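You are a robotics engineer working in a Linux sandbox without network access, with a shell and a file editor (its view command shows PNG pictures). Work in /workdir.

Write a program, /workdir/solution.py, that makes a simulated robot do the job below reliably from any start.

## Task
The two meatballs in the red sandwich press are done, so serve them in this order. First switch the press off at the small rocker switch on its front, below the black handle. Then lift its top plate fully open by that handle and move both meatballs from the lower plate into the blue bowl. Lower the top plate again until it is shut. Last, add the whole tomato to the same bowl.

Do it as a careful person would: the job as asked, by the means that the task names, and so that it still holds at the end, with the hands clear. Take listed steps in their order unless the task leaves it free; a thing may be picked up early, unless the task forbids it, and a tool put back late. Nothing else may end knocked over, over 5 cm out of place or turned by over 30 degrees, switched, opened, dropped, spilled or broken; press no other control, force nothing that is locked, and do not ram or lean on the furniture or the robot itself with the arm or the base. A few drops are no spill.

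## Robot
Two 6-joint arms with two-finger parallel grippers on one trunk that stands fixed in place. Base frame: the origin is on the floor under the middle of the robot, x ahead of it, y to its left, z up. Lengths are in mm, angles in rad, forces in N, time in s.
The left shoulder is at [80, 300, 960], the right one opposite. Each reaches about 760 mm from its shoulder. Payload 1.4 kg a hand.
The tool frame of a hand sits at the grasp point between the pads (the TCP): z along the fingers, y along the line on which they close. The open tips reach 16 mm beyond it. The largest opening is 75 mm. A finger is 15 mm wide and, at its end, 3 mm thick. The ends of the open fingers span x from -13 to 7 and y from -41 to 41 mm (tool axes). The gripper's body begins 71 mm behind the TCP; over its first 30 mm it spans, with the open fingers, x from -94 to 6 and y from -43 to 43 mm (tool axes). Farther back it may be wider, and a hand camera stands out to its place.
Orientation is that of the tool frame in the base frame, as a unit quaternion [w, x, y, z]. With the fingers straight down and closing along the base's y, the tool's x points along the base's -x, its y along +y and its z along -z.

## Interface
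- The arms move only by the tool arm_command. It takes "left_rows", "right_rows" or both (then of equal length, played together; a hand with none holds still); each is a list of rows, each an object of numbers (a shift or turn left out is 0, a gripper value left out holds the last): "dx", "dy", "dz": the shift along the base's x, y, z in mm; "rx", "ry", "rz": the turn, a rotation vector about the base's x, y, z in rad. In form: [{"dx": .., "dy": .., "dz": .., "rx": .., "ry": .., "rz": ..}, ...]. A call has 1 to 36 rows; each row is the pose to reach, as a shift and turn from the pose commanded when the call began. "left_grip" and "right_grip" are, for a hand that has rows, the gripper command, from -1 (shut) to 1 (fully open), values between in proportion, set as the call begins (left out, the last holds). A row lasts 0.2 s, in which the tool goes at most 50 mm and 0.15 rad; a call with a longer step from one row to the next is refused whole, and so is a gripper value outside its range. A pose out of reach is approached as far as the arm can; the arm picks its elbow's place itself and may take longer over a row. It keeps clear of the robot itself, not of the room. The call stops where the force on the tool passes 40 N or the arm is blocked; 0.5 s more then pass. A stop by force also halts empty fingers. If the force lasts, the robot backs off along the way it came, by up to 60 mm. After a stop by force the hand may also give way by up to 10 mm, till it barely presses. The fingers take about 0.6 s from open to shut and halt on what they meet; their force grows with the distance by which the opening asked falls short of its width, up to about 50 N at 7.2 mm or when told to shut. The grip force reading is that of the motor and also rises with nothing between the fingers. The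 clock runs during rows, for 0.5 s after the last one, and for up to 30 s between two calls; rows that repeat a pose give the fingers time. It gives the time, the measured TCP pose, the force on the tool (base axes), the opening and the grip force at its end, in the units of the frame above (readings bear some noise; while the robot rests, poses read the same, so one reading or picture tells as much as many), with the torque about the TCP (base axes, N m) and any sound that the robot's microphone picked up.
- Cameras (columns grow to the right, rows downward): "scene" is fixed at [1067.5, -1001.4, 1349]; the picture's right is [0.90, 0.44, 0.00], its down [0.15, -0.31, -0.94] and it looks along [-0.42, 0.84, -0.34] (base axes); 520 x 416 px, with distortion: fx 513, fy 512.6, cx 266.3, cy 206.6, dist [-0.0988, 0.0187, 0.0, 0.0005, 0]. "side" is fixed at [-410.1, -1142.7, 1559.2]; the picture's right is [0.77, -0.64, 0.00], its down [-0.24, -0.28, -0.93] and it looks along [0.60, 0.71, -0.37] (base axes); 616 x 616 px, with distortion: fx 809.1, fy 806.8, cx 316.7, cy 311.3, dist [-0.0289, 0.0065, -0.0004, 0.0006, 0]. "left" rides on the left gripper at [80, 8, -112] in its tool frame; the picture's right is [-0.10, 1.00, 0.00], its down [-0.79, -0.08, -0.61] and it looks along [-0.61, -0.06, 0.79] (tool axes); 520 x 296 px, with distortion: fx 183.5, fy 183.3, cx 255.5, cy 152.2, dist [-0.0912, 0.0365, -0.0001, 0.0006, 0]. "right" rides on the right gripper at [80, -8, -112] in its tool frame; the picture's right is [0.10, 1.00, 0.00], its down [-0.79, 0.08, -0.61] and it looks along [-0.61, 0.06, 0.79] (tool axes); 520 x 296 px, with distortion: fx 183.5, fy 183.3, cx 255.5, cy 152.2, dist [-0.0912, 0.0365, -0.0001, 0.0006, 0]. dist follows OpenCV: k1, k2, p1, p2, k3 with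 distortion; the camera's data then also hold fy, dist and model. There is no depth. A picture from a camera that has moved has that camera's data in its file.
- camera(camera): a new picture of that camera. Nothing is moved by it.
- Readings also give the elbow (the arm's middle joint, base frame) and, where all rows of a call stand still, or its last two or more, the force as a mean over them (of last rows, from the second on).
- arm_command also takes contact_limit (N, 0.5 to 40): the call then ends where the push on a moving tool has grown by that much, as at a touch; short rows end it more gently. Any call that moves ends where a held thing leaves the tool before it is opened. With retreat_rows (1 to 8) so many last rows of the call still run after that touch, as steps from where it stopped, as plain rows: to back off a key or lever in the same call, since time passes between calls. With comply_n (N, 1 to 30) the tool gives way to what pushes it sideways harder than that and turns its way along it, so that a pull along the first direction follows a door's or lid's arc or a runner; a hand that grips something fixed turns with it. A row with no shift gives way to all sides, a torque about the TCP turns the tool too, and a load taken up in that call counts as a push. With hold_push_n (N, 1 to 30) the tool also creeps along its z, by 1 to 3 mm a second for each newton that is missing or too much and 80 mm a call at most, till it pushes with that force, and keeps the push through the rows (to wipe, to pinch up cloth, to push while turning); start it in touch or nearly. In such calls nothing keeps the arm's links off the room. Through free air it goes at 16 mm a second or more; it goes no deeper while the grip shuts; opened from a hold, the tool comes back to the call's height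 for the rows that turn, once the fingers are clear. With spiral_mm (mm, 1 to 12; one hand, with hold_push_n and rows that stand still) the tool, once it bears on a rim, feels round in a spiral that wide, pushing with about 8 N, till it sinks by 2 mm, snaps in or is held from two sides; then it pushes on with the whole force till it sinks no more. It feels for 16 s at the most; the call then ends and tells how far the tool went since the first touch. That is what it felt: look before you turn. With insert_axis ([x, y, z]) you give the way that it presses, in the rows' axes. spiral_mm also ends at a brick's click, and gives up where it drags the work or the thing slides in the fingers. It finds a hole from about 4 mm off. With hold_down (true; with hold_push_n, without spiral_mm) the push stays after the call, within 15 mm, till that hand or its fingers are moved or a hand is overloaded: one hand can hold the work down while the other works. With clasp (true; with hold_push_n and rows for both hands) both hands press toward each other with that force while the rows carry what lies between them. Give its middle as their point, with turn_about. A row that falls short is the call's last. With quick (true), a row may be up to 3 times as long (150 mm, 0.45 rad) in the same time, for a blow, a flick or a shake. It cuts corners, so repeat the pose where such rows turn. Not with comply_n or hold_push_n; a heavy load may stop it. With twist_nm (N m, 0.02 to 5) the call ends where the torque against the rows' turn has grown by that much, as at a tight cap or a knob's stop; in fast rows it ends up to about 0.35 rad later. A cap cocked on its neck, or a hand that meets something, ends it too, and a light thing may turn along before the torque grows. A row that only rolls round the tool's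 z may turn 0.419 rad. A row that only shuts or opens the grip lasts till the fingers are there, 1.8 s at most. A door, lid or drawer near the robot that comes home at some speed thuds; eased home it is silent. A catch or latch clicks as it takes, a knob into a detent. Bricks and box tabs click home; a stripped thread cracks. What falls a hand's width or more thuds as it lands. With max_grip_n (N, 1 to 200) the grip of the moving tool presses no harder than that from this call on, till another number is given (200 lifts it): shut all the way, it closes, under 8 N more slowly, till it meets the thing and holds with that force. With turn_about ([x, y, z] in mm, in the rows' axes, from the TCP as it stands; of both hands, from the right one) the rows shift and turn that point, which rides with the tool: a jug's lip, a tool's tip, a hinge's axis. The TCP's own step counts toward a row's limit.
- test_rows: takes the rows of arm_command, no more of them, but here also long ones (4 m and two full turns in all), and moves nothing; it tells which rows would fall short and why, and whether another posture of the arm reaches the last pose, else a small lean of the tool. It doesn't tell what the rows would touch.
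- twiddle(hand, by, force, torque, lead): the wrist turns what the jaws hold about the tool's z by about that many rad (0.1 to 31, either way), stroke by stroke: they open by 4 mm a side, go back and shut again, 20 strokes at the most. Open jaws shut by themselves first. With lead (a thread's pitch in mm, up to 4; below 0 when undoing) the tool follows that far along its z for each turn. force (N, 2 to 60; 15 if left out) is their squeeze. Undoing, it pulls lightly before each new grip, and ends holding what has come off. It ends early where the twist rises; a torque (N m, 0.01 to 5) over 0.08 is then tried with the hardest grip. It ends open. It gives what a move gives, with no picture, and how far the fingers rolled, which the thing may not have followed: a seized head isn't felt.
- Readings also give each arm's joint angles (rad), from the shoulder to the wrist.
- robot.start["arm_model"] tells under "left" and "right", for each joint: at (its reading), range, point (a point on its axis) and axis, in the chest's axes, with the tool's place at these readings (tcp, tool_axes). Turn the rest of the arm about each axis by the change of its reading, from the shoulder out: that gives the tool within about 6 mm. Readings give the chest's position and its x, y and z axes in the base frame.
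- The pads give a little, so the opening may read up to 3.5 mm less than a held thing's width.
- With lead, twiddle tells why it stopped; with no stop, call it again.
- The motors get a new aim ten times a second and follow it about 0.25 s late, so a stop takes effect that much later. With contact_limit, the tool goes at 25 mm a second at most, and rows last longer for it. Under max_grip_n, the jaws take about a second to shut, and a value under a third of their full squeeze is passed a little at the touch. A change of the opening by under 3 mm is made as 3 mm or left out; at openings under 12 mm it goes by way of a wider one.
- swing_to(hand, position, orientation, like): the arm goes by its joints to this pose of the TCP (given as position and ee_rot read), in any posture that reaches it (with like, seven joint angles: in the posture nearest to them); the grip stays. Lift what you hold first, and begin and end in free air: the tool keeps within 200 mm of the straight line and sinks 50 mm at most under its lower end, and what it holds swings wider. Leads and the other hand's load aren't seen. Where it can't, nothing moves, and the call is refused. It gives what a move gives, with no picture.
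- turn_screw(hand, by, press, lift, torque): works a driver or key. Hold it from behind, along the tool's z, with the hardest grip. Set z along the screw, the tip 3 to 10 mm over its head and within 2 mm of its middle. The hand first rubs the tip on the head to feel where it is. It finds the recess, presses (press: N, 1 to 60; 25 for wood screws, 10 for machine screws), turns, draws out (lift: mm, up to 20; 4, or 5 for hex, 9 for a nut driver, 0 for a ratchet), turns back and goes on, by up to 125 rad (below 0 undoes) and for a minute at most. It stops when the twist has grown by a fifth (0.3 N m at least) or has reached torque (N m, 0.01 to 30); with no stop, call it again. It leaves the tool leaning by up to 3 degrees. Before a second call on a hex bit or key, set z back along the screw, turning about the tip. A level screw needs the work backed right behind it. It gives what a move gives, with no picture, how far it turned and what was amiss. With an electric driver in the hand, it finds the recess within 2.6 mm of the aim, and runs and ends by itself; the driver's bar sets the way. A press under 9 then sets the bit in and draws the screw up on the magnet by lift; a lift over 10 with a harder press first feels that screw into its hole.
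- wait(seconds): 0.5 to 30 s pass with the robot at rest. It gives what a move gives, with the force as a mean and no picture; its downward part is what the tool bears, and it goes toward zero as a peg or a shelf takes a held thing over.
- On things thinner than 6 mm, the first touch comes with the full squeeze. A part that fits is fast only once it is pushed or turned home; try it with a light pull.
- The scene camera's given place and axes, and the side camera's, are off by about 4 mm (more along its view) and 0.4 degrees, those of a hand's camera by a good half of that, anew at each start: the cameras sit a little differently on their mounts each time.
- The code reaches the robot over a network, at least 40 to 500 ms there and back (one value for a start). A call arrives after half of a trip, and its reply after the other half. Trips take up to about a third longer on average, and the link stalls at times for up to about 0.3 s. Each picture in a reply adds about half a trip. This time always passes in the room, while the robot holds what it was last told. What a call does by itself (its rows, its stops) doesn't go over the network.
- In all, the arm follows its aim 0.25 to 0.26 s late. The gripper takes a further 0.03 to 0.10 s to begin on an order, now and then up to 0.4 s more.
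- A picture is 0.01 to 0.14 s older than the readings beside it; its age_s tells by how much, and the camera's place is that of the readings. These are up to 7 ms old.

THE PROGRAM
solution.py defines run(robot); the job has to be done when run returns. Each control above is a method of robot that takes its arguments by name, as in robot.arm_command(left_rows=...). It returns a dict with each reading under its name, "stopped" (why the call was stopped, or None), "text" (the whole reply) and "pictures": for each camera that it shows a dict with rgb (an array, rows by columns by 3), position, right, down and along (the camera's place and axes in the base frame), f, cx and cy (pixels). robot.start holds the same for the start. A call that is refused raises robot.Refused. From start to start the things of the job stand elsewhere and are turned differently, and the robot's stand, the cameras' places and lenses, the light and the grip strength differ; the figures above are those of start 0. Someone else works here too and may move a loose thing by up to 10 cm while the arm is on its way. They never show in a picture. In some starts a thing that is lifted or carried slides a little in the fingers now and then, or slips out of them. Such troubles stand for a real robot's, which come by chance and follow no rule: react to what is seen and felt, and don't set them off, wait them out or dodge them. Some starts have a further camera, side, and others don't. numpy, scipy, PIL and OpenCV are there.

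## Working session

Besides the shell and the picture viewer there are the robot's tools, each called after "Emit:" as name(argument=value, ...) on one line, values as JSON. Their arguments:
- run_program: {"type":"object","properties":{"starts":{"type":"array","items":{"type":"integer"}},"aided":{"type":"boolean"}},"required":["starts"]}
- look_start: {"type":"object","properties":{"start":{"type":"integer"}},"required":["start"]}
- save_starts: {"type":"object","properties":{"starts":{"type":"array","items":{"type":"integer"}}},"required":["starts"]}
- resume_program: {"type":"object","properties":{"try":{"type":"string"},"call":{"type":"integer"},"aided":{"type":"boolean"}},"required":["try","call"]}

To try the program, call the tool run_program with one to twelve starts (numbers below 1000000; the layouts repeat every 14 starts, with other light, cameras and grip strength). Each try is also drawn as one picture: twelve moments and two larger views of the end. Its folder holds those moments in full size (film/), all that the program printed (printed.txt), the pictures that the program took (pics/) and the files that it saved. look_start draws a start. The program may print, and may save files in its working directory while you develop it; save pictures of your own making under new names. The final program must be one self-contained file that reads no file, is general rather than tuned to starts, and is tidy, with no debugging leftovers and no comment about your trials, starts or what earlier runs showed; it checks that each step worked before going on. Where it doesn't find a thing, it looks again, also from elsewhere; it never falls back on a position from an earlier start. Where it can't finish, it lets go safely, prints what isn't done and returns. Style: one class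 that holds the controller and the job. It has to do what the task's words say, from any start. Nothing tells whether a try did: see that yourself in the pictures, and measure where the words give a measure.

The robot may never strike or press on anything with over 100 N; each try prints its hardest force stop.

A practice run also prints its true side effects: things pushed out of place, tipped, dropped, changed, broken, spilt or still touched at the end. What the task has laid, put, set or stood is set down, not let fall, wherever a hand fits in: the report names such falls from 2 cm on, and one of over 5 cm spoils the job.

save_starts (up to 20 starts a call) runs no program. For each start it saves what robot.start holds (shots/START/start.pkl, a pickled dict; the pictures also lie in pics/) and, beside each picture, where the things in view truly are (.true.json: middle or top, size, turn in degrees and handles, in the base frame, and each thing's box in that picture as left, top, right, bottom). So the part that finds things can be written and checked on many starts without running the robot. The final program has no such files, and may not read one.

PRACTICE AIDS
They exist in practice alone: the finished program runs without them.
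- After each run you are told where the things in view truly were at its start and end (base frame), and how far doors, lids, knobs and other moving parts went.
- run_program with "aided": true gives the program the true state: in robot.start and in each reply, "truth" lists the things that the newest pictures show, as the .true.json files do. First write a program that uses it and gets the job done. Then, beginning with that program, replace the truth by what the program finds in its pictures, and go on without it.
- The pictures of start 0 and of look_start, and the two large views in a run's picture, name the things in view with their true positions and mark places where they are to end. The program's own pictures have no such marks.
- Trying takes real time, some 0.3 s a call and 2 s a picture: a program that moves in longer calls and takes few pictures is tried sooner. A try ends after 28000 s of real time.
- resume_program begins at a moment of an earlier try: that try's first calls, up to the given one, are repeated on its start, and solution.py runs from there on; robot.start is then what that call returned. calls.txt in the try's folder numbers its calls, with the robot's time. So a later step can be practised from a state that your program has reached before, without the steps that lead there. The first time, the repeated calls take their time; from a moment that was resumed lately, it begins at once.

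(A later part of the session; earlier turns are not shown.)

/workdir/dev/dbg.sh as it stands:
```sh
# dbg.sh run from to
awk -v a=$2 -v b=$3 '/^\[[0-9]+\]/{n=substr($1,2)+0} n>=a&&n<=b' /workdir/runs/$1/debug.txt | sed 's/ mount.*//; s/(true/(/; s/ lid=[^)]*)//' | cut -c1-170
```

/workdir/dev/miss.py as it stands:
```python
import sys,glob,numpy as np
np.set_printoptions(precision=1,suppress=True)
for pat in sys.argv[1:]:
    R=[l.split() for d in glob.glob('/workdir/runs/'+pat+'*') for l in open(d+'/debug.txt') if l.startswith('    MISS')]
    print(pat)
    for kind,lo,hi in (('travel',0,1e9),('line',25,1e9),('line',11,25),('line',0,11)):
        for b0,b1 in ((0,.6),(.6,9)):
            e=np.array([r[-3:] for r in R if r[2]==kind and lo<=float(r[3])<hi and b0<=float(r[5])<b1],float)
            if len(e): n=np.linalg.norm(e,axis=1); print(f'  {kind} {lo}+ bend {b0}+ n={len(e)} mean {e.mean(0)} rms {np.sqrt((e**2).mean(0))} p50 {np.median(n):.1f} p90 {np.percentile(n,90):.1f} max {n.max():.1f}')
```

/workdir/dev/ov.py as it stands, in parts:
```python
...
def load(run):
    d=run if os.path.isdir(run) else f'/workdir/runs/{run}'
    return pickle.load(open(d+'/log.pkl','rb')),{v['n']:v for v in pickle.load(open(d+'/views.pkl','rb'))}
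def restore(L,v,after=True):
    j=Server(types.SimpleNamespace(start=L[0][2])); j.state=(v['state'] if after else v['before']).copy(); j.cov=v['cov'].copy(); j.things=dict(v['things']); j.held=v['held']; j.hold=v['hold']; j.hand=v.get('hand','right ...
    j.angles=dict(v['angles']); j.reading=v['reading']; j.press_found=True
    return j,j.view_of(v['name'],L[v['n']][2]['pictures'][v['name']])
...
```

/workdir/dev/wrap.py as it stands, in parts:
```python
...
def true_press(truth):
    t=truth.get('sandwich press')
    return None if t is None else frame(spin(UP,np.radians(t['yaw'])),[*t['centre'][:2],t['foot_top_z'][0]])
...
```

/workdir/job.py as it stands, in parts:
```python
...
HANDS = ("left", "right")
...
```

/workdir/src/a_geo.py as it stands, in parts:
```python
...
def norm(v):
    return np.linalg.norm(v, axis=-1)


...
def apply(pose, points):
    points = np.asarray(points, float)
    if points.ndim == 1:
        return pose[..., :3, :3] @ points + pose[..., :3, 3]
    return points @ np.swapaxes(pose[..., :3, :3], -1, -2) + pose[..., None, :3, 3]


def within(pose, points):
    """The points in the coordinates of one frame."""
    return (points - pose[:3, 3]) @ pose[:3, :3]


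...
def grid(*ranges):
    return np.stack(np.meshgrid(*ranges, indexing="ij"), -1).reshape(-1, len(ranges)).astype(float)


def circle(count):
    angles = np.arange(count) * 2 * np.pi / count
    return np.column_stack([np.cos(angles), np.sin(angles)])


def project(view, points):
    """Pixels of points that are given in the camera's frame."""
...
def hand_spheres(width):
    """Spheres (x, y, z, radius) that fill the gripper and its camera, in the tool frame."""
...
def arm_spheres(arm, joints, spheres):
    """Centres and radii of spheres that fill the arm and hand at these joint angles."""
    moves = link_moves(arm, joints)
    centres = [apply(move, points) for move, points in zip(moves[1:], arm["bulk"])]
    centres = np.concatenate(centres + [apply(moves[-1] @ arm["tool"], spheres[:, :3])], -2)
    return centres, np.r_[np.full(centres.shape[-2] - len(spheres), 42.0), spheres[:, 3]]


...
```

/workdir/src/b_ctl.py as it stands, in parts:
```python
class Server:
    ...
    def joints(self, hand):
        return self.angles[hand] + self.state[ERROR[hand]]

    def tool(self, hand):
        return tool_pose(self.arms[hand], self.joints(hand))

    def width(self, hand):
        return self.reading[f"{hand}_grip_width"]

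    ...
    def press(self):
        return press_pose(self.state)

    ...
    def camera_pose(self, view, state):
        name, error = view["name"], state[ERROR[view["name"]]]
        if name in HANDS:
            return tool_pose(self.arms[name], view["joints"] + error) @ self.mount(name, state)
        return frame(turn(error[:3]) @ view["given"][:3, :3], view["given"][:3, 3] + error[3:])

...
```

Emit:
run_program(starts=[37,40,23,30,42,34], aided=true)

```text
start 37: the program ran to its end; ended at 305 s after 207 calls; force stops 0; side effects: none; picture: runs/028_start37/film.png
truly, at the start (base frame, mm): sandwich press switch middle [580.0, -48.0, 767.0], turned to 7.0 degrees (shut -7.0, open 7.0); sandwich press plate middle [614.0, 110.0, 853.0], turned to 8.5 degrees (shut 0.0, open 100.0); meatball middle [582.0, 94.0, 815.0], turned -128.0 degrees; blue rice bowl middle [752.0, -162.0, 768.0], turned 81.0 degrees; meatball middle [497.0, 152.0, 815.0], turned -90.0 degrees; tomato middle [581.0, -199.0, 766.0], turned 29.0 degrees; sandwich press middle [629.0, 121.0, 774.0], turned -55.0 degrees; sandwich press cord middle [757.0, 281.0, 775.0]
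truly, at the end (base frame, mm): sandwich press switch middle [580.0, -48.0, 768.0], turned to -7.0 degrees (shut -7.0, open 7.0); sandwich press plate middle [611.0, 107.0, 833.0], turned to -0.0 degrees (shut 0.0, open 100.0); meatball middle [770.0, -164.0, 761.0], turned -157.0 degrees; blue rice bowl middle [752.0, -162.0, 768.0], turned 81.0 degrees; meatball middle [735.0, -164.0, 760.0], turned -111.0 degrees; tomato middle [758.0, -148.0, 801.0], turned 34.0 degrees
truly, parts that move: sandwich press switch turns from -7 (shut) to 7 (open) degrees: 7 at the start, -7 to 7 on the way, -7 at the end; sandwich press plate turns from 0 (shut) to 100 (open) degrees: 8.5 at the start, -0 to 100 on the way, -0 at the end
    spot tomato right @press [296.4 -49.2  60.6] err [ 2.6  0.2 -0.4] r+0.2 29 0.97
[207] t=304.8 right n=24 p=[ 350.9 -415.7  999.6] F=[ 3.5 -0.2  0.9] w=69.9 f=0.1 
The meatballs and the tomato are in the bowl; the press is off and shut.
 calls 208

start 40: the program ran to its end; ended at 334 s after 231 calls; force stops 0; side effects: meatball was let fall 3 cm into its place; picture: runs/028_start40/film.png
truly, at the start (base frame, mm): sandwich press switch middle [580.0, 2.0, 767.0], turned to 7.0 degrees (shut -7.0, open 7.0); sandwich press plate middle [614.0, 160.0, 853.0], turned to 8.3 degrees (shut 0.0, open 100.0); meatball middle [611.0, 79.0, 815.0], turned -119.0 degrees; blue rice bowl middle [766.0, -128.0, 768.0], turned 16.0 degrees; meatball middle [563.0, 164.0, 815.0], turned 39.0 degrees; tomato middle [524.0, -116.0, 766.0], turned -89.0 degrees; sandwich press middle [629.0, 171.0, 774.0], turned -55.0 degrees; sandwich press cord middle [757.0, 331.0, 775.0]
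truly, at the end (base frame, mm): sandwich press switch middle [580.0, 2.0, 768.0], turned to -7.0 degrees (shut -7.0, open 7.0); sandwich press plate middle [763.0, 264.0, 946.0], turned to 100.0 degrees (shut 0.0, open 100.0); meatball middle [767.0, -130.0, 761.0], turned -142.0 degrees; blue rice bowl middle [766.0, -129.0, 768.0], turned 14.0 degrees; meatball middle [765.0, -129.0, 795.0], turned 9.0 degrees; tomato middle [524.0, -116.0, 766.0], turned -89.0 degrees; sandwich press middle [629.0, 171.0, 774.0], turned -55.0 degrees
truly, parts that move: sandwich press switch turns from -7 (shut) to 7 (open) degrees: 7 at the start, -7 to 7 on the way, -7 at the end; sandwich press plate turns from 0 (shut) to 100 (open) degrees: 8.3 at the start, 8 to 100 on the way, 100 at the end
RuntimeError: the meatball was not found
[231] t=334.1 right n=17 p=[ 353.7 -418.9  990.1] F=[ 2.1 -0.6  1.2] w=74.9 f=0.0 
Stopped: the meatball was not found. Not done: move the meatballs into the bowl; shut the top plate; add the tomato to the bowl; take the hand clear.
 calls 232

start 23: the program ran to its end; ended at 342 s after 200 calls; force stops 0; side effects: meatball was let fall 2 cm into its place; picture: runs/028_start23/film.png
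truly, at the start (base frame, mm): sandwich press switch middle [580.0, -48.0, 767.0], turned to 7.0 degrees (shut -7.0, open 7.0); sandwich press plate middle [614.0, 110.0, 853.0], turned to 8.5 degrees (shut 0.0, open 100.0); meatball middle [582.0, 94.0, 815.0], turned -128.0 degrees; blue rice bowl middle [752.0, -162.0, 768.0], turned 81.0 degrees; meatball middle [497.0, 152.0, 815.0], turned -90.0 degrees; tomato middle [581.0, -199.0, 766.0], turned 29.0 degrees; sandwich press middle [629.0, 121.0, 774.0], turned -55.0 degrees; sandwich press cord middle [757.0, 281.0, 775.0]
truly, at the end (base frame, mm): sandwich press switch middle [580.0, -48.0, 768.0], turned to -7.0 degrees (shut -7.0, open 7.0); sandwich press plate middle [611.0, 107.0, 833.0], turned to -0.0 degrees (shut 0.0, open 100.0); meatball middle [769.0, -166.0, 762.0], turned -171.0 degrees; blue rice bowl middle [752.0, -162.0, 768.0], turned 81.0 degrees; meatball middle [737.0, -157.0, 759.0], turned -116.0 degrees; tomato middle [763.0, -150.0, 801.0], turned 35.0 degrees
truly, parts that move: sandwich press switch turns from -7 (shut) to 7 (open) degrees: 7 at the start, -7 to 7 on the way, -7 at the end; sandwich press plate turns from 0 (shut) to 100 (open) degrees: 8.5 at the start, -0 to 100 on the way, -0 at the end
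    confirm tomato right @press [304.  -55.1  67.4] err [ 5.8 -8.6  6.4] r+0.4 27 0.96
[200] t=341.7 right n=24 p=[ 351.5 -415.4 1003.1] F=[ 5.7 -1.1  2.1] w=73.1 f=0.1 
The meatballs and the tomato are in the bowl; the press is off and shut.
 calls 201

start 30: the program ran to its end; ended at 315 s after 205 calls; force stops 0; side effects: none; picture: runs/028_start30/film.png
truly, at the start (base frame, mm): sandwich press switch middle [480.0, 2.0, 767.0], turned to 7.0 degrees (shut -7.0, open 7.0); sandwich press plate middle [514.0, 159.0, 850.0], turned to 7.0 degrees (shut 0.0, open 100.0); meatball middle [520.0, 29.0, 815.0], turned -64.0 degrees; blue rice bowl middle [693.0, -144.0, 768.0], turned 107.0 degrees; meatball middle [465.0, 103.0, 815.0], turned 24.0 degrees; tomato middle [404.0, -74.0, 766.0], turned -90.0 degrees; sandwich press middle [529.0, 171.0, 774.0], turned -55.0 degrees; sandwich press cord middle [657.0, 331.0, 775.0]
truly, at the end (base frame, mm): sandwich press switch middle [480.0, 2.0, 768.0], turned to -7.0 degrees (shut -7.0, open 7.0); sandwich press plate middle [511.0, 157.0, 833.0], turned to -0.0 degrees (shut 0.0, open 100.0); meatball middle [710.0, -139.0, 761.0], turned -92.0 degrees; blue rice bowl middle [693.0, -144.0, 768.0], turned 106.0 degrees; tomato middle [699.0, -160.0, 798.0], turned -132.0 degrees; sandwich press middle [530.0, 171.0, 774.0], turned -55.0 degrees; sandwich press cord middle [657.0, 331.0, 775.0]
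truly, parts that move: sandwich press switch turns from -7 (shut) to 7 (open) degrees: 7 at the start, -7 to 7 on the way, -7 at the end; sandwich press plate turns from 0 (shut) to 100 (open) degrees: 7 at the start, -0 to 100 on the way, -0 at the end
    spot tomato right @press [367.8 -50.1  60.7] err [-0.3  1.4  2.7] r+0.8 30 0.97
[205] t=315.1 right n=21 p=[ 344.6 -406.5  993. ] F=[ 4.8 -0.6  2.2] w=70.8 f=0.0 
The meatballs and the tomato are in the bowl; the press is off and shut.
 calls 206

start 42: the program ran to its end; ended at 308 s after 203 calls; force stops 0; side effects: none; picture: runs/028_start42/film.png
truly, at the start (base frame, mm): sandwich press switch middle [580.0, 2.0, 767.0], turned to 7.0 degrees (shut -7.0, open 7.0); sandwich press plate middle [614.0, 160.0, 851.0], turned to 7.4 degrees (shut 0.0, open 100.0); meatball middle [617.0, 51.0, 815.0], turned 79.0 degrees; blue rice bowl middle [768.0, -121.0, 768.0], turned 94.0 degrees; meatball middle [562.0, 111.0, 815.0], turned -88.0 degrees; tomato middle [504.0, -86.0, 766.0], turned 19.0 degrees; sandwich press middle [629.0, 171.0, 774.0], turned -55.0 degrees; sandwich press cord middle [757.0, 331.0, 775.0]
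truly, at the end (base frame, mm): sandwich press switch middle [580.0, 2.0, 768.0], turned to -7.0 degrees (shut -7.0, open 7.0); sandwich press plate middle [610.0, 157.0, 833.0], turned to -0.0 degrees (shut 0.0, open 100.0); blue rice bowl middle [768.0, -122.0, 768.0], turned 93.0 degrees; tomato middle [771.0, -125.0, 804.0], turned -6.0 degrees; sandwich press middle [629.0, 171.0, 774.0], turned -55.0 degrees
truly, parts that move: sandwich press switch turns from -7 (shut) to 7 (open) degrees: 7 at the start, -7 to 7 on the way, -7 at the end; sandwich press plate turns from 0 (shut) to 100 (open) degrees: 7.4 at the start, -0 to 100 on the way, -0 at the end
    confirm tomato right @press [324.5 -52.4  62.9] err [ 0.6  1.  -1.1] r+0.6 37 1.00
[203] t=308.1 right n=28 p=[ 362.1 -414.7  990.3] F=[-0.6  1.9 -1.9] w=72.6 f=0.0 
The meatballs and the tomato are in the bowl; the press is off and shut.
 calls 204

start 34: the program ran to its end; ended at 352 s after 208 calls; force stops 0; side effects: none; picture: runs/028_start34/film.png
truly, at the start (base frame, mm): sandwich press switch middle [530.0, -48.0, 767.0], turned to 7.0 degrees (shut -7.0, open 7.0); sandwich press plate middle [564.0, 110.0, 852.0], turned to 7.8 degrees (shut 0.0, open 100.0); meatball middle [560.0, 13.0, 815.0], turned -151.0 degrees; blue rice bowl middle [641.0, -169.0, 768.0], turned 133.0 degrees; tomato middle [497.0, -248.0, 766.0], turned 7.0 degrees; sandwich press middle [579.0, 121.0, 774.0], turned -55.0 degrees; sandwich press cord middle [707.0, 281.0, 775.0]; sandwich press plug middle [800.0, 300.0, 754.0], turned -90.0 degrees
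truly, at the end (base frame, mm): sandwich press switch middle [530.0, -48.0, 768.0], turned to -7.0 degrees (shut -7.0, open 7.0); sandwich press plate middle [561.0, 107.0, 833.0], turned to -0.0 degrees (shut 0.0, open 100.0); meatball middle [667.0, -214.0, 761.0], turned 174.0 degrees; blue rice bowl middle [683.0, -208.0, 768.0], turned 139.0 degrees; meatball middle [702.0, -205.0, 761.0], turned 90.0 degrees; tomato middle [691.0, -208.0, 803.0], turned 10.0 degrees; sandwich press middle [580.0, 121.0, 774.0], turned -55.0 degrees; sandwich press cord middle [707.0, 281.0, 775.0]
truly, parts that move: sandwich press switch turns from -7 (shut) to 7 (open) degrees: 7 at the start, -7 to 7 on the way, -7 at the end; sandwich press plate turns from 0 (shut) to 100 (open) degrees: 7.8 at the start, -0 to 100 on the way, -0 at the end
    confirm tomato right @press [ 333.6 -100.1   66.8] err [ 0.4 -2.3  3.8] r+0.0 27 1.00
[208] t=351.4 right n=25 p=[ 347.5 -407.6  995.3] F=[ 0.1 -0.6  0. ] w=73.7 f=0.1 
The meatballs and the tomato are in the bowl; the press is off and shut.
 calls 209
```

```bash
cd /workdir/dev; python3 miss.py 028; python3 summ.py 028 | cut -c1-150; grep -n "PLAN place" ../runs/028_start40/debug.txt; awk '/PLAN place/{c++} c>=2' ../runs/028_start40/debug.txt | sed 's/ mount.*//; s/(true/(/; s/ lid=[^)]*)//' | cut -c1-150 | grep -v MISS | head -70
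```

```text
028
  travel 0+ bend 0+ n=11 mean [1.3 0.4 4.8] rms [1.9 1.5 5.4] p50 4.9 p90 8.5 max 11.1
  travel 0+ bend 0.6+ n=160 mean [0.2 0.2 1.3] rms [2.1 1.8 4.7] p50 4.1 p90 7.8 max 23.7
  line 25+ bend 0+ n=9 mean [ 0.1 -0.2 -0.6] rms [1.7 1.3 3.3] p50 3.4 p90 5.9 max 6.4
  line 25+ bend 0.6+ n=69 mean [-0.6 -0.2 -1.2] rms [2.1 1.8 5.2] p50 3.5 p90 11.3 max 14.0
  line 11+ bend 0+ n=18 mean [0.3 0.2 0.2] rms [1.3 0.7 2. ] p50 1.4 p90 3.8 max 6.3
  line 11+ bend 0.6+ n=40 mean [-0.2 -0.  -0. ] rms [1.4 0.9 1.8] p50 2.2 p90 3.5 max 5.5
  line 0+ bend 0+ n=15 mean [0.6 0.5 0.9] rms [1.5 0.8 2.8] p50 1.9 p90 5.5 max 6.9
  line 0+ bend 0.6+ n=2 mean [-0.4 -0.6 -1.4] rms [1.8 1.1 1.5] p50 2.4 p90 3.1 max 3.3
== 028_start23 calls 201 side The meatballs and the tomato are in the bowl; the press is off and shut.
   [90] release meatball 2 rel bowl [5. 0.] h 45 pitch 28 hold [-1. -0.  5.] true [ 4. -0. -0.]
   [91] tomato moved [-8. -7.  0.] tilt 0
   [115] release meatball 2 rel bowl [-275.  295.] h 132 pitch 4 hold [-2. -0.  5.] true [ -55. -261. -311.]
   [131] release meatball 2 rel bowl [-5.  0.] h 50 pitch 31 hold [-3.  0.  4.] true [ 0. -1.  2.]
   [194] release tomato rel bowl [6. 0.] h 67 pitch 29 hold [-5. -0.  1.] true [-7. -0. -1.]
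   [195] tomato moved [ 3.  6. -2.] tilt 32
   plans 3 3 switch 1 unaligned 1 bowl [ 752. -162.  768.]
== 028_start30 calls 206 side The meatballs and the tomato are in the bowl; the press is off and shut.
   [94] release meatball 2 rel bowl [2. 1.] h 24 pitch 48 hold [-3.  0.  5.] true [0. 1. 3.]
   [118] release meatball 2 rel bowl [-239.  233.] h 136 pitch 36 hold [-1.  0.  7.] true [ -99. -358. -100.]
   [134] release meatball 2 rel bowl [-12.  -1.] h 38 pitch 53 hold [ 1. -0.  8.] true [-3.  1.  7.]
   [199] release tomato rel bowl [ 1. -1.] h 64 pitch 47 hold [-8. -0.  4.] true [-9.  1.  0.]
   [200] tomato moved [  4. -12.  -4.] tilt 35
   plans 3 3 switch 1 unaligned 0 bowl [ 693. -144.  768.]
== 028_start34 calls 209 side The meatballs and the tomato are in the bowl; the press is off and shut.
   [11] bowl moved [ 45. -39.   0.] tilt 0
   [106] release meatball 2 rel bowl [-2.  0.] h 26 pitch 51 hold [-6.  0.  4.] true [ 0.  0. -1.]
   [107] bowl moved [-4. -1.  0.] tilt 0
   [127] release meatball 2 rel bowl [-226.  347.] h 135 pitch 15 hold [-2. -0.  7.] true [ -14. -296. -229.]
   [141] release meatball 2 rel bowl [30.  8.] h 44 pitch 41 hold [-6. -0.  4.] true [-9.  3.  4.]
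   [202] release tomato rel bowl [3. 1.] h 67 pitch 50 hold [-5.  0.  1.] true [-6.  1. -0.]
   plans 3 4 switch 1 unaligned 0 bowl [ 682. -209.  768.]
== 028_start37 calls 208 side The meatballs and the tomato are in the bowl; the press is off and shut.
   [95] release meatball 2 rel bowl [3. 2.] h 40 pitch 29 hold [-2.  0.  5.] true [4. 0. 1.]
   [120] release meatball 2 rel bowl [-276.  294.] h 129 pitch 5 hold [-0.  0.  8.] true [ -52. -261. -308.]
   [139] release meatball 2 rel bowl [-1.  0.] h 55 pitch 27 hold [-2.  0.  6.] true [ 1. -2.  3.]
   [140] tomato moved [-1. -3.  0.] tilt 0
   [201] release tomato rel bowl [2. 1.] h 66 pitch 29 hold [-4. -0.  2.] true [-4.  1. -1.]
   [202] tomato moved [ 4. 10. -3.] tilt 42
   plans 3 3 switch 1 unaligned 0 bowl [ 752. -162.  768.]
== 028_start40 calls 232 side Stopped: the meatball was not found. Not done: move the meatballs into the bowl; shut the top plate; add the t
   [92] release meatball 2 rel bowl [-3. -2.] h 48 pitch 28 hold [-0.  0.  7.] true [-0.  1.  4.]
   [113] release meatball 2 rel bowl [-228.  266.] h 124 pitch 4 hold [-4. -0.  8.] true [ -80. -264. -281.]
   [129] release meatball 2 rel bowl [-4. -2.] h 55 pitch 32 hold [-1.  0. 10.] true [-4.  1. 10.]
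   plans 3 2 switch 1 unaligned 1 bowl [ 766. -128.  768.]
== 028_start42 calls 204 side The meatballs and the tomato are in the bowl; the press is off and shut.
   [97] release meatball 2 rel bowl [ 7. -1.] h 46 pitch 26 hold [-1. -0.  7.] true [-1. -3.  1.]
   [119] release meatball 2 rel bowl [-228.  216.] h 127 pitch 7 hold [0. 0. 6.] true [-117. -284. -283.]
   [134] release meatball 2 rel bowl [-4. -5.] h 51 pitch 28 hold [1. 0. 7.] true [-1. -1.  4.]
   [196] release tomato rel bowl [ 2. -4.] h 65 pitch 24 hold [-4.  0.  2.] true [-6. -2.  1.]
   plans 3 3 switch 1 unaligned 0 bowl [ 768. -121.  768.]
125:PLAN place z [ 85.   23.1 -47.4] y [-26.3  96.5  -0.3] at [-3.1 -2.6 19.7] hold [-0.6  0.   7.1]
194:PLAN place z [ 81.9  20.9 -53.5] y [-24.7  96.9  -0.1] at [-11.6  -3.2  22.3] hold [-1.8 -0.   9. ]
PLAN place z [ 81.9  20.9 -53.5] y [-24.7  96.9  -0.1] at [-11.6  -3.2  22.3] hold [-1.8 -0.   9. ]
[117] t=181.8 right n=12 p=[ 720.9 -136.3  866.9] F=[ 1.5 -0.5 -0.2] w=31.4 f=7.5 
[118] look scene [(252, 0.95)] cpu 0.1
[119] look side [(177, 0.8)] cpu 0.1
[120] look right [(144, 0.82)] tool@press [ 308.7 -102.8  114.8] jump [-1.5  1.9  3.5] [ 0.3  0.1 -0.2]
    held [-1.8 -0.   9. ] -> [-0.7  0.   9.7] (np.int64(24), np.float64(1.0))
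    confirm bowl right @press [326.3 -58.4  26.9] err [ 2.   1.5 -1.1] r-0.1 29 1.00
[121] t=184.1 right n=5 p=[ 735.6 -133.7  831.7] F=[-15.1  -2.6   1.7] w=31.4 f=7.3 
[122] look right [(99, 0.88)] tool@press [313.7 -89.2  80.1] jump [0.6 0.2 0.9] [-0.  -0.1 -0. ]
    held [-0.7  0.   9.7] -> [-0.6  0.   9.8] (np.int64(24), np.float64(1.0))
    confirm bowl right @press [327.9 -56.9  24.1] err [ 3.6  2.9 -3.9] r-0.3 19 0.66
[123] t=186.0 right n=5 p=[ 746.3 -132.1  811.5] F=[-9.8 -2.5  0.9] w=31.4 f=7.3 
[124] t=187.6 right n=0 p=[ 746.3 -132.2  811.6] F=[-8.6 -2.6  0.9] w=31.4 f=6.3 
[125] look right [(70, 0.88)] tool@press [318.  -79.8  58.6] jump [-0.7  0.7  0.1] [0.  0.  0.1]
    held [-0.6  0.   9.8] -> [-0.6  0.   9.8] (np.int64(9), np.float64(0.8181818181818182))
    confirm bowl right @press [327.5 -56.4  26.7] err [ 3.2  3.5 -1.3] r-0.0 25 0.89
[126] t=189.3 right n=4 p=[ 752.7 -130.5  810.3] F=[ 0.2 -0.3  0.7] w=31.4 f=7.4 
[127] t=190.9 right n=0 p=[ 752.7 -130.6  810. ] F=[-5.9 -0.8  0.9] w=31.4 f=7.0 
[128] look right [(66, 0.81)] tool@press [320.3 -73.6  56.8] jump [-0.3  0.7  0.5] [0.1 0.  0.1]
    held [-0.6  0.   9.8] -> [-0.6  0.   9.8] (np.int64(9), np.float64(0.8181818181818182))
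    confirm bowl right @press [328.1 -55.1  26.5] err [ 3.7  4.7 -1.5] r-0.1 26 0.93
[129] t=193.2 right n=3 p=[ 752.5 -129.2  810.8] F=[ 0.4 -0.6  0.4] w=41.3 f=0.0 
[130] t=196.2 right n=12 p=[ 716.6 -141.1  854.3] F=[ 7.4  1.7 -1.8] w=41.3 f=0.1 
[131] t=197.6 right n=3 p=[ 716.6 -141.5  854.2] F=[ 3.8  2.1 -1.8] w=74.9 f=0.0 
[132] t=201.9 right n=18 p=[ 724.8 -122.6  973.4] F=[-3.7 -0.5 -2.2] w=74.9 f=0.1 
[133] t=203.5 right n=0 p=[ 724.8 -122.5  973.8] F=[-2.  -1.3 -1.9] w=74.9 f=0.0 
[134] look right [(75, 0.9)] tool@press [302.4 -90.5 220.4] jump [ 2.5 -0.6  1.3] [ 0.   0.1 -0.2]
    confirm bowl right @press [326.3 -58.4  25.9] err [ 2.   1.4 -2.1] r+0.0 37 0.90
    spot meatball 1 right @press [325.1 -46.7  20.8] err [-0.6 12.9 -0.2] r+4.0 42 0.88
    spot meatball 2 right 485 nothing
[135] t=206.7 right n=11 p=[ 526.9  -30.4 1045. ] F=[8.6 5.6 1.9] w=74.9 f=0.1 
[136] look right [(220, 0.88)] tool@press [ 113.6 -201.2  295.1] jump [-1.1 -0.1  1.2] [ 0.1 -0.3  0.1]
    spot meatball 2 right 14798 nothing
[137] t=209.3 right n=8 p=[ 692.7 -123.4 1049.1] F=[3.3 2.  2.1] w=74.9 f=0.1 
[138] look right [(47, 1.0)] tool@press [ 281.5 -114.8  297.6] jump [-6.1  2.7  0.8] [0.  0.2 0.6]
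    confirm bowl right @press [326.6 -59.3  26.5] err [ 2.3  0.5 -1.5] r-0.1 35 0.85
    spot meatball 2 right 485 nothing
[139] t=211.8 right n=8 p=[ 521.1  -31.5 1065.2] F=[5.3 3.  1.2] w=74.9 f=0.1 
[140] look right [(200, 0.93)] tool@press [ 112.  -206.7  315.3] jump [ 2.9 -0.1  0.2] [-0.  -0.1 -0.7]
    spot meatball 2 right 14798 nothing
[141] look scene [(347, 0.96)] cpu 0.1
    spot meatball 2 scene @press [301.6 -36.3  32.8] err [-24.1  23.3  11.8] r+1.1 28 1.00
[142] t=214.8 right n=8 p=[ 667.2 -143.6 1019. ] F=[3.5 0.1 2. ] w=74.9 f=0.1 
[143] look right [(168, 0.89)] tool@press [ 283.7 -148.9  267. ] jump [-3.5  0.9  0.9] [0.  0.2 0.4]
    confirm meatball 2 right FAILED r+0.0 0 0.00
    spot meatball 2 right 9438 nothing
[144] look scene [(338, 0.96)] cpu 0.1
    spot meatball 2 scene @press [301.9 -36.5  32.7] err [-23.8  23.1  11.7] r+1.3 28 1.00
[145] t=216.9 right n=4 p=[ 666.8 -135.5 1030.3] F=[-1.4 -1.1 -1.5] w=74.9 f=0.1 
[146] look right [(98, 0.88)] tool@press [ 278.4 -144.1  277.6] jump [-1.   0.4 -0.3] [-0.1 -0.   0.1]
    confirm meatball 2 right FAILED r+0.0 0 0.00
    spot meatball 2 right 9440 nothing
[147] look scene [(341, 0.96)] cpu 0.1
    spot meatball 2 scene 45771 nothing
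[148] look side [(133, 0.97)] cpu 0.1
    spot meatball 2 side FAILED r-0.2 6 0.12
[149] t=220.8 right n=11 p=[ 435.7   10.7 1042. ] F=[-2.7 -3.5 -4.8] w=74.9 f=0.0 
[150] look right [(216, 0.92)] tool@press [  29.  -254.3  294.8] jump [-0.7  1.1 -0.5] [ 0.  -0.1  0.1]
    spot meatball 2 right 45772 nothing
[151] look scene [(349, 0.96)] cpu 0.1
    spot meatball 2 scene 45772 nothing
[152] look side [(235, 0.9)] cpu 0.1
    spot meatball 2 side FAILED r+0.8 12 0.25
[153] t=226.6 right n=20 p=[ 264.2 -255.5 1054.3] F=[1.7 0.5 1.7] w=74.9 f=0.0 
[154] look right [(221, 0.92)] tool@press [ 142.2 -544.3  313.5] jump [0.7 3.4 0.7] [ 0.8 -0.1  0.1]
    spot meatball 2 right FAILED r-7.5 32 0.67
[155] t=231.7 right n=20 p=[ 663.  -135.9 1023.9] F=[-6.6 -3.5 -1.6] w=74.9 f=0.1 
[156] look right [(182, 0.93)] tool@press [ 274.5 -146.5  270.3] jump [-3.   0.3 -2.6] [-0.4  0.1 -0.3]
    confirm meatball 2 right FAILED r+0.0 0 0.00
    spot meatball 2 right 9441 nothing
```

```bash
cd /workdir/dev; python3 ov.py 028_start40 1.3 0 128 134 138 141; cat ov.py | head -60
```

```text
import sys,pickle,types,os
sys.path.insert(0,'/workdir')
import numpy as np,cv2,job
from job import *
np.set_printoptions(precision=2,suppress=True,linewidth=200)
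def load(run):
    d=run if os.path.isdir(run) else f'/workdir/runs/{run}'
    return pickle.load(open(d+'/log.pkl','rb')),{v['n']:v for v in pickle.load(open(d+'/views.pkl','rb'))}
def restore(L,v,after=True):
    j=Server(types.SimpleNamespace(start=L[0][2])); j.state=(v['state'] if after else v['before']).copy(); j.cov=v['cov'].copy(); j.things=dict(v['things']); j.held=v['held']; j.hold=v['hold']; j.hand=v.get('hand','right'); j.spreads=dict(v.get('spreads',{k:np.eye(2)*6 for k in j.things}))
    j.angles=dict(v['angles']); j.reading=v['reading']; j.press_found=True
    return j,j.view_of(v['name'],L[v['n']][2]['pictures'][v['name']])
def draw(j,view,sc=2,marks=True,gamma=0.7):
    im=(255*(view['rgb'][...,::-1]/255.)**gamma).astype(np.uint8)
    hid=view['robot']|j.things_mask(view,j.things)
    im=cv2.resize(im,None,fx=sc,fy=sc,interpolation=cv2.INTER_CUBIC)
    if marks:
        cs,_=cv2.findContours(cv2.resize(hid.astype(np.uint8),None,fx=sc,fy=sc,interpolation=cv2.INTER_NEAREST),cv2.RETR_LIST,cv2.CHAIN_APPROX_SIMPLE); cv2.drawContours(im,cs,-1,(255,128,0),1)
        cam=j.camera_pose(view,j.state); K=np.linalg.inv(j.press())@cam
        X,N,C,_=press_edges(j.state[4],K[:3,3]); px=project(view,within(K,X)); ac=unit(project(view,within(K,X+.3*N))-px)
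        sh,fo,se=edge_shifts(view,hid,px,ac,C,4)
        P=lambda p:tuple(int(x) for x in (p+.5)*sc)
        for p,a,s,f,e in zip(px,ac,sh,fo,se):
            if e:
                cv2.circle(im,P(p),1,(0,255,0) if f else (255,0,255),-1)
                if f: cv2.line(im,P(p),P(p+a*s),(0,255,255),1)
        for X,c in((ROCKER,(255,255,0)),(LAMP,(255,255,255))):
            x=within(K,X)
            if x[2]>0: cv2.drawMarker(im,P(project(view,x)),c,cv2.MARKER_CROSS,8)
        if view['name'] in HANDS:
            for p in project(view,within(j.mount(view['name'],j.state),finger_edges(j.width(view['name']))[0])): cv2.circle(im,P(p),1,(0,160,255),-1)
    return im
if __name__=='__main__':
    L,V=load(sys.argv[1]); sc=float(sys.argv[2]); marks=int(sys.argv[3]); ims=[]
    for n in map(int,sys.argv[4:]):
        j,view=restore(L,V[n]); im=draw(j,view,sc,marks)
        if view['name'] in HANDS: im=np.ascontiguousarray(im[::-1,::-1])
        cv2.putText(im,str(n),(5,22),0,.8,(0,255,255),2); ims.append(im)
    cols=max(1,int(2100//ims[0].shape[1])); h=max(i.shape[0] for i in ims); w=max(i.shape[1] for i in ims)
    M=np.zeros((-(-len(ims)//cols)*h,min(cols,len(ims))*w,3),np.uint8)
    for k,i in enumerate(ims): M[k//cols*h:k//cols*h+i.shape[0],k%cols*w:k%cols*w+i.shape[1]]=i
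    cv2.imwrite('/workdir/v/ov.png',M)
```

View /workdir/v/ov.png

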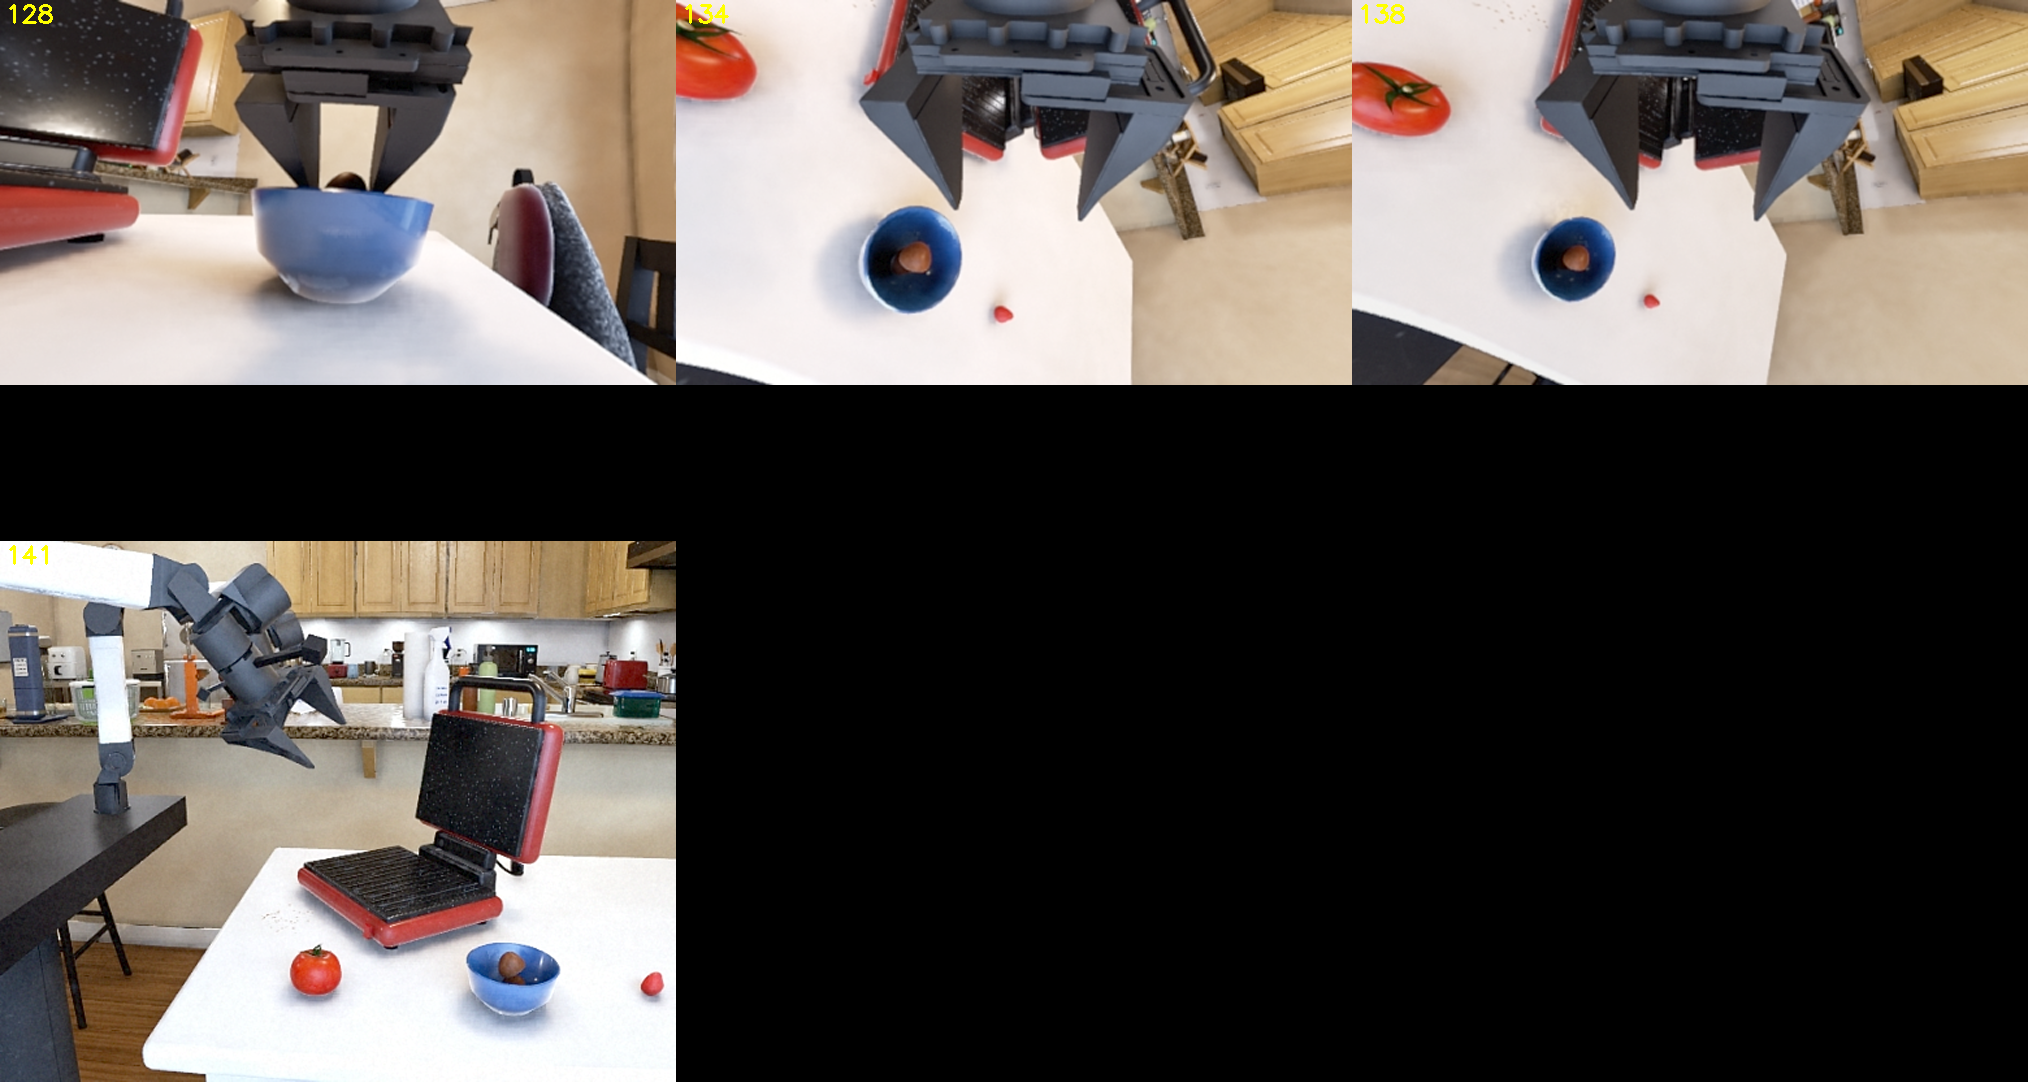

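```bash
cd /workdir/dev; python3 - <<'E'
from ov import *
from wrap import true_press
for run,rng in (('028_start23',range(80,93)),('028_start37',range(130,141)),('024_start23',range(70,95))):
    L,V=load(run); tr={}
    for i,(n,k,o) in enumerate(L):
        for t in o.get('truth',[]): tr[t['name']]=t
        if i in V and i in rng and V[i]['name']=='right':
            j,_=restore(L,V[i]); sp=hand_spheres(j.width('right')); c,r=arm_spheres(j.arms['right'],j.joints('right'),sp)
            P=true_press(tr); tt=apply(j.press(),within(P,np.array(tr['tomato']['centre'])))
            d=norm(c-j.things['tomato'])-r-32.7; k=d.argmin(); d2=norm(c-tt)-r-32.7
            print(run,i,'believed gap %.1f true %.1f'%(d.min(),d2.min()),'sphere',within(j.tool('right'),c[k]).round(),r[k],'tomato err',j.things['tomato']-tt,'tomato in tool',within(j.tool('right'),tt).round())
E
python3 ov.py 028_start23 1.6 0 79 80 2>&1 | tail -1; grep -n "PLAN place" -A16 ../runs/028_start23/debug.txt | cut -c1-140 | grep -v MISS| head -24
```

```text
028_start23 81 believed gap 29.5 true 29.4 sphere [  80.   -0. -114.] 20.0 tomato err [ 3.4 -0.  -0.4] tomato in tool [137. -55. -90.]
028_start23 83 believed gap 11.9 true 13.0 sphere [  80.    0. -114.] 20.0 tomato err [ 3.6 -0.1 -0.4] tomato in tool [ 117.  -53. -124.]
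028_start23 86 believed gap 7.2 true 9.2 sphere [  80.    0. -114.] 20.0 tomato err [ 3.7 -0.2 -0.5] tomato in tool [ 109.  -49. -139.]
028_start23 89 believed gap 6.5 true 9.5 sphere [  80.    0. -114.] 20.0 tomato err [ 3.8  0.8 -0.5] tomato in tool [ 102.  -50. -145.]
028_start37 131 believed gap 4.9 true 8.8 sphere [  80.    0. -114.] 20.0 tomato err [4.8 2.  2.1] tomato in tool [ 101.  -57. -120.]
028_start37 134 believed gap 8.1 true 12.3 sphere [  80.   -0. -114.] 20.0 tomato err [4.8 2.  2.1] tomato in tool [ 103.  -59. -130.]
028_start37 137 believed gap 8.7 true 12.9 sphere [  80.   -0. -114.] 20.0 tomato err [4.8 1.9 2.1] tomato in tool [ 101.  -59. -132.]
024_start23 71 believed gap 211.4 true 209.5 sphere [  80.    0. -114.] 20.0 tomato err [ 2.7  0.3 -1.9] tomato in tool [ 178. -234.  -50.]
024_start23 74 believed gap 202.9 true 201.2 sphere [  80.   -0. -114.] 20.0 tomato err [ 2.7  0.2 -2. ] tomato in tool [ 168. -235.  -74.]
024_start23 77 believed gap 200.0 true 198.5 sphere [  80.   -0. -114.] 20.0 tomato err [ 2.7  0.3 -2.1] tomato in tool [ 163. -236.  -90.]
024_start23 80 believed gap 198.5 true 196.9 sphere [  80.   -0. -114.] 20.0 tomato err [ 2.7  0.3 -2.1] tomato in tool [ 159. -235.  -86.]
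024_start23 83 believed gap 220.3 true 218.8 sphere [  80.    0. -114.] 20.0 tomato err [ 1.5  0.2 -1.9] tomato in tool [ 181. -235.  -23.]
024_start23 85 believed gap 33.5 true 31.7 sphere [  80.   -0. -114.] 20.0 tomato err [ 2.  -0.1 -2. ] tomato in tool [131. -58. -80.]
024_start23 87 believed gap 6.5 true 5.8 sphere [  80.    0. -114.] 20.0 tomato err [ 2.1 -0.2 -2. ] tomato in tool [ 114.  -47. -115.]
024_start23 90 believed gap 10.7 true 7.6 sphere [  80.   -0. -114.] 20.0 tomato err [-2.7 -1.3 -2.1] tomato in tool [ 113.  -49. -124.]
024_start23 93 believed gap 6.8 true 8.7 sphere [  80.    0. -114.] 20.0 tomato err [ 3.4  0.6 -2.1] tomato in tool [ 103.  -51. -140.]
121:PLAN place z [ 88.2  -4.5 -46.9] y [ 6.2 99.8  2.1] at [ 8.3  1.3 18.7] hold [-1.4 -0.   4.7]
122-[78] t=130.1 right n=11 p=[ 724.1 -150.2  850. ] F=[ 1.   0.8 -0.1] w=31.5 f=2.5 
123-[79] look scene [(203, 0.95)] lid=100.5 (true 100.0, sw -7.0) cpu 0.1
124-[80] look side [(166, 0.89)] lid=100.4 (true 100.0, sw -7.0) cpu 0.1
126-[81] look right [(62, 0.74)] lid=100.4 (true 100.0, sw -7.0) tool@press [279.2 -78.2 107.2] jump [-2.8  3.6  3. ] [0.5 0.  0.9] mount [-
127-    held [-1.4 -0.   4.7] -> [-0.7 -0.   5. ] (np.int64(20), np.float64(0.9090909090909091))
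128-    confirm bowl right @press [305.  -61.   27.6] err [ 3.2  1.3 -0.4] r-0.0 28 0.97
129-[82] t=133.5 right n=7 p=[ 745.1 -153.3  816.5] F=[-13.1  -2.4   2.6] w=31.5 f=2.0 
131-[83] look right [(48, 0.83)] lid=100.4 (true 100.0, sw -7.0) tool@press [293.1 -62.2  74.5] jump [-0.8  0.6  1.2] [0.  0.  0.1] mount [-
132-    held [-0.7 -0.   5. ] -> [-0.7 -0.   5. ] (np.int64(9), np.float64(0.4090909090909091))
133-    confirm bowl right @press [306.  -59.9  27.3] err [ 4.2  2.4 -0.7] r-0.1 18 0.62
134-[84] t=135.7 right n=5 p=[ 754.4 -159.8  800.3] F=[-10.4  -2.6   1.8] w=31.5 f=1.4 
135-[85] t=137.4 right n=0 p=[ 754.5 -159.9  800.4] F=[-7.8 -2.   1.7] w=31.5 f=1.5 
137-[86] look right [(43, 0.74)] lid=100.4 (true 100.0, sw -7.0) tool@press [304.3 -57.9  58.8] jump [0.2 0.2 0.9] [0.  0.1 0. ] mount [-1.2
--
194:PLAN place z [ 84.9  -8.5 -52.2] y [10.5 99.4  1. ] at [-4.1  0.3 21.3] hold [-2.7  0.   4.7]
195-[119] t=201.8 right n=13 p=[ 718.7 -157.7  849.1] F=[-2.5  0.3  2.5] w=31.8 f=4.9 
196-[120] look scene [(249, 0.96)] lid=100.5 (true 100.0, sw -7.0) cpu 0.1
197-[121] look side [(255, 0.89)] lid=100.5 (true 100.0, sw -7.0) cpu 0.1
199-[122] look right [(49, 0.75)] lid=100.5 (true 100.0, sw -7.0) tool@press [280.4 -86.3 107. ] jump [-1.6  2.   3.3] [ 0.4 -0.   0.3] moun
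200-    held [-2.7  0.   4.7] -> [-3.3  0.   4.3] (np.int64(14), np.float64(0.6363636363636364))
201-    confirm bowl right @press [303.7 -60.6  27.4] err [ 1.9  1.8 -0.6] r+0.1 25 0.86
202-[123] t=204.9 right n=5 p=[ 731.3 -159.1  817.7] F=[-5.4 -0.7  1.4] w=31.8 f=4.8 
204-[124] look right [(52, 0.84)] lid=100.5 (true 100.0, sw -7.0) tool@press [289.7 -76.7  75.2] jump [0.8 0.3 0.3] [0.1 0.  0.1] mount [-1.
```

```bash
cd /workdir/dev; cat > cambox.py <<'E'
from ov import *
ims=[]
for run,n in (('028_start23',79),('028_start23',80),('028_start23',120),('028_start40',141),('028_start40',118),('028_start37',128),('028_start37',129),('028_start40',147)):
    L,V=load(run)
    if n not in V or V[n]['name'] in HANDS: continue
    j,v=restore(L,V[n]); cam=j.camera_pose(v,j.state); T=j.tool('right')
    c=project(v,within(cam,apply(T,(80,0,-114.)))); sc=8; r=32
    x0,y0=int(c[0])-r,int(c[1])-r
    im=(255*(v['rgb'][...,::-1]/255.)**.55).astype(np.uint8)[y0:y0+2*r,x0:x0+2*r]; im=cv2.resize(im,None,fx=sc,fy=sc,interpolation=cv2.INTER_CUBIC)
    P=lambda p:tuple(int(x) for x in (p-(x0,y0)+.5)*sc)
    d=within(cam,apply(T,(80,0,-114.)))[2]; cv2.circle(im,P(c),int(20*v['f']/d*sc),(0,255,0),1)
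    for p in grid((-21,21),(-21,21),(0,23)):
        q=np.array([80,0,-112.])+p[0]*np.array([.79,0,.61])+p[1]*np.array([0,1,0])+p[2]*np.array([.61,0,-.79])
        cv2.circle(im,P(project(v,within(cam,apply(T,q)))),3,(0,0,255),-1)
    ims.append(im)
while len(ims)%4: ims.append(ims[0]*0)
cv2.imwrite('/workdir/v/cambox.png',np.vstack([np.hstack(ims[i:i+4]) for i in range(0,len(ims),4)]))
E
python3 cambox.py
```

```text
(no output)
```

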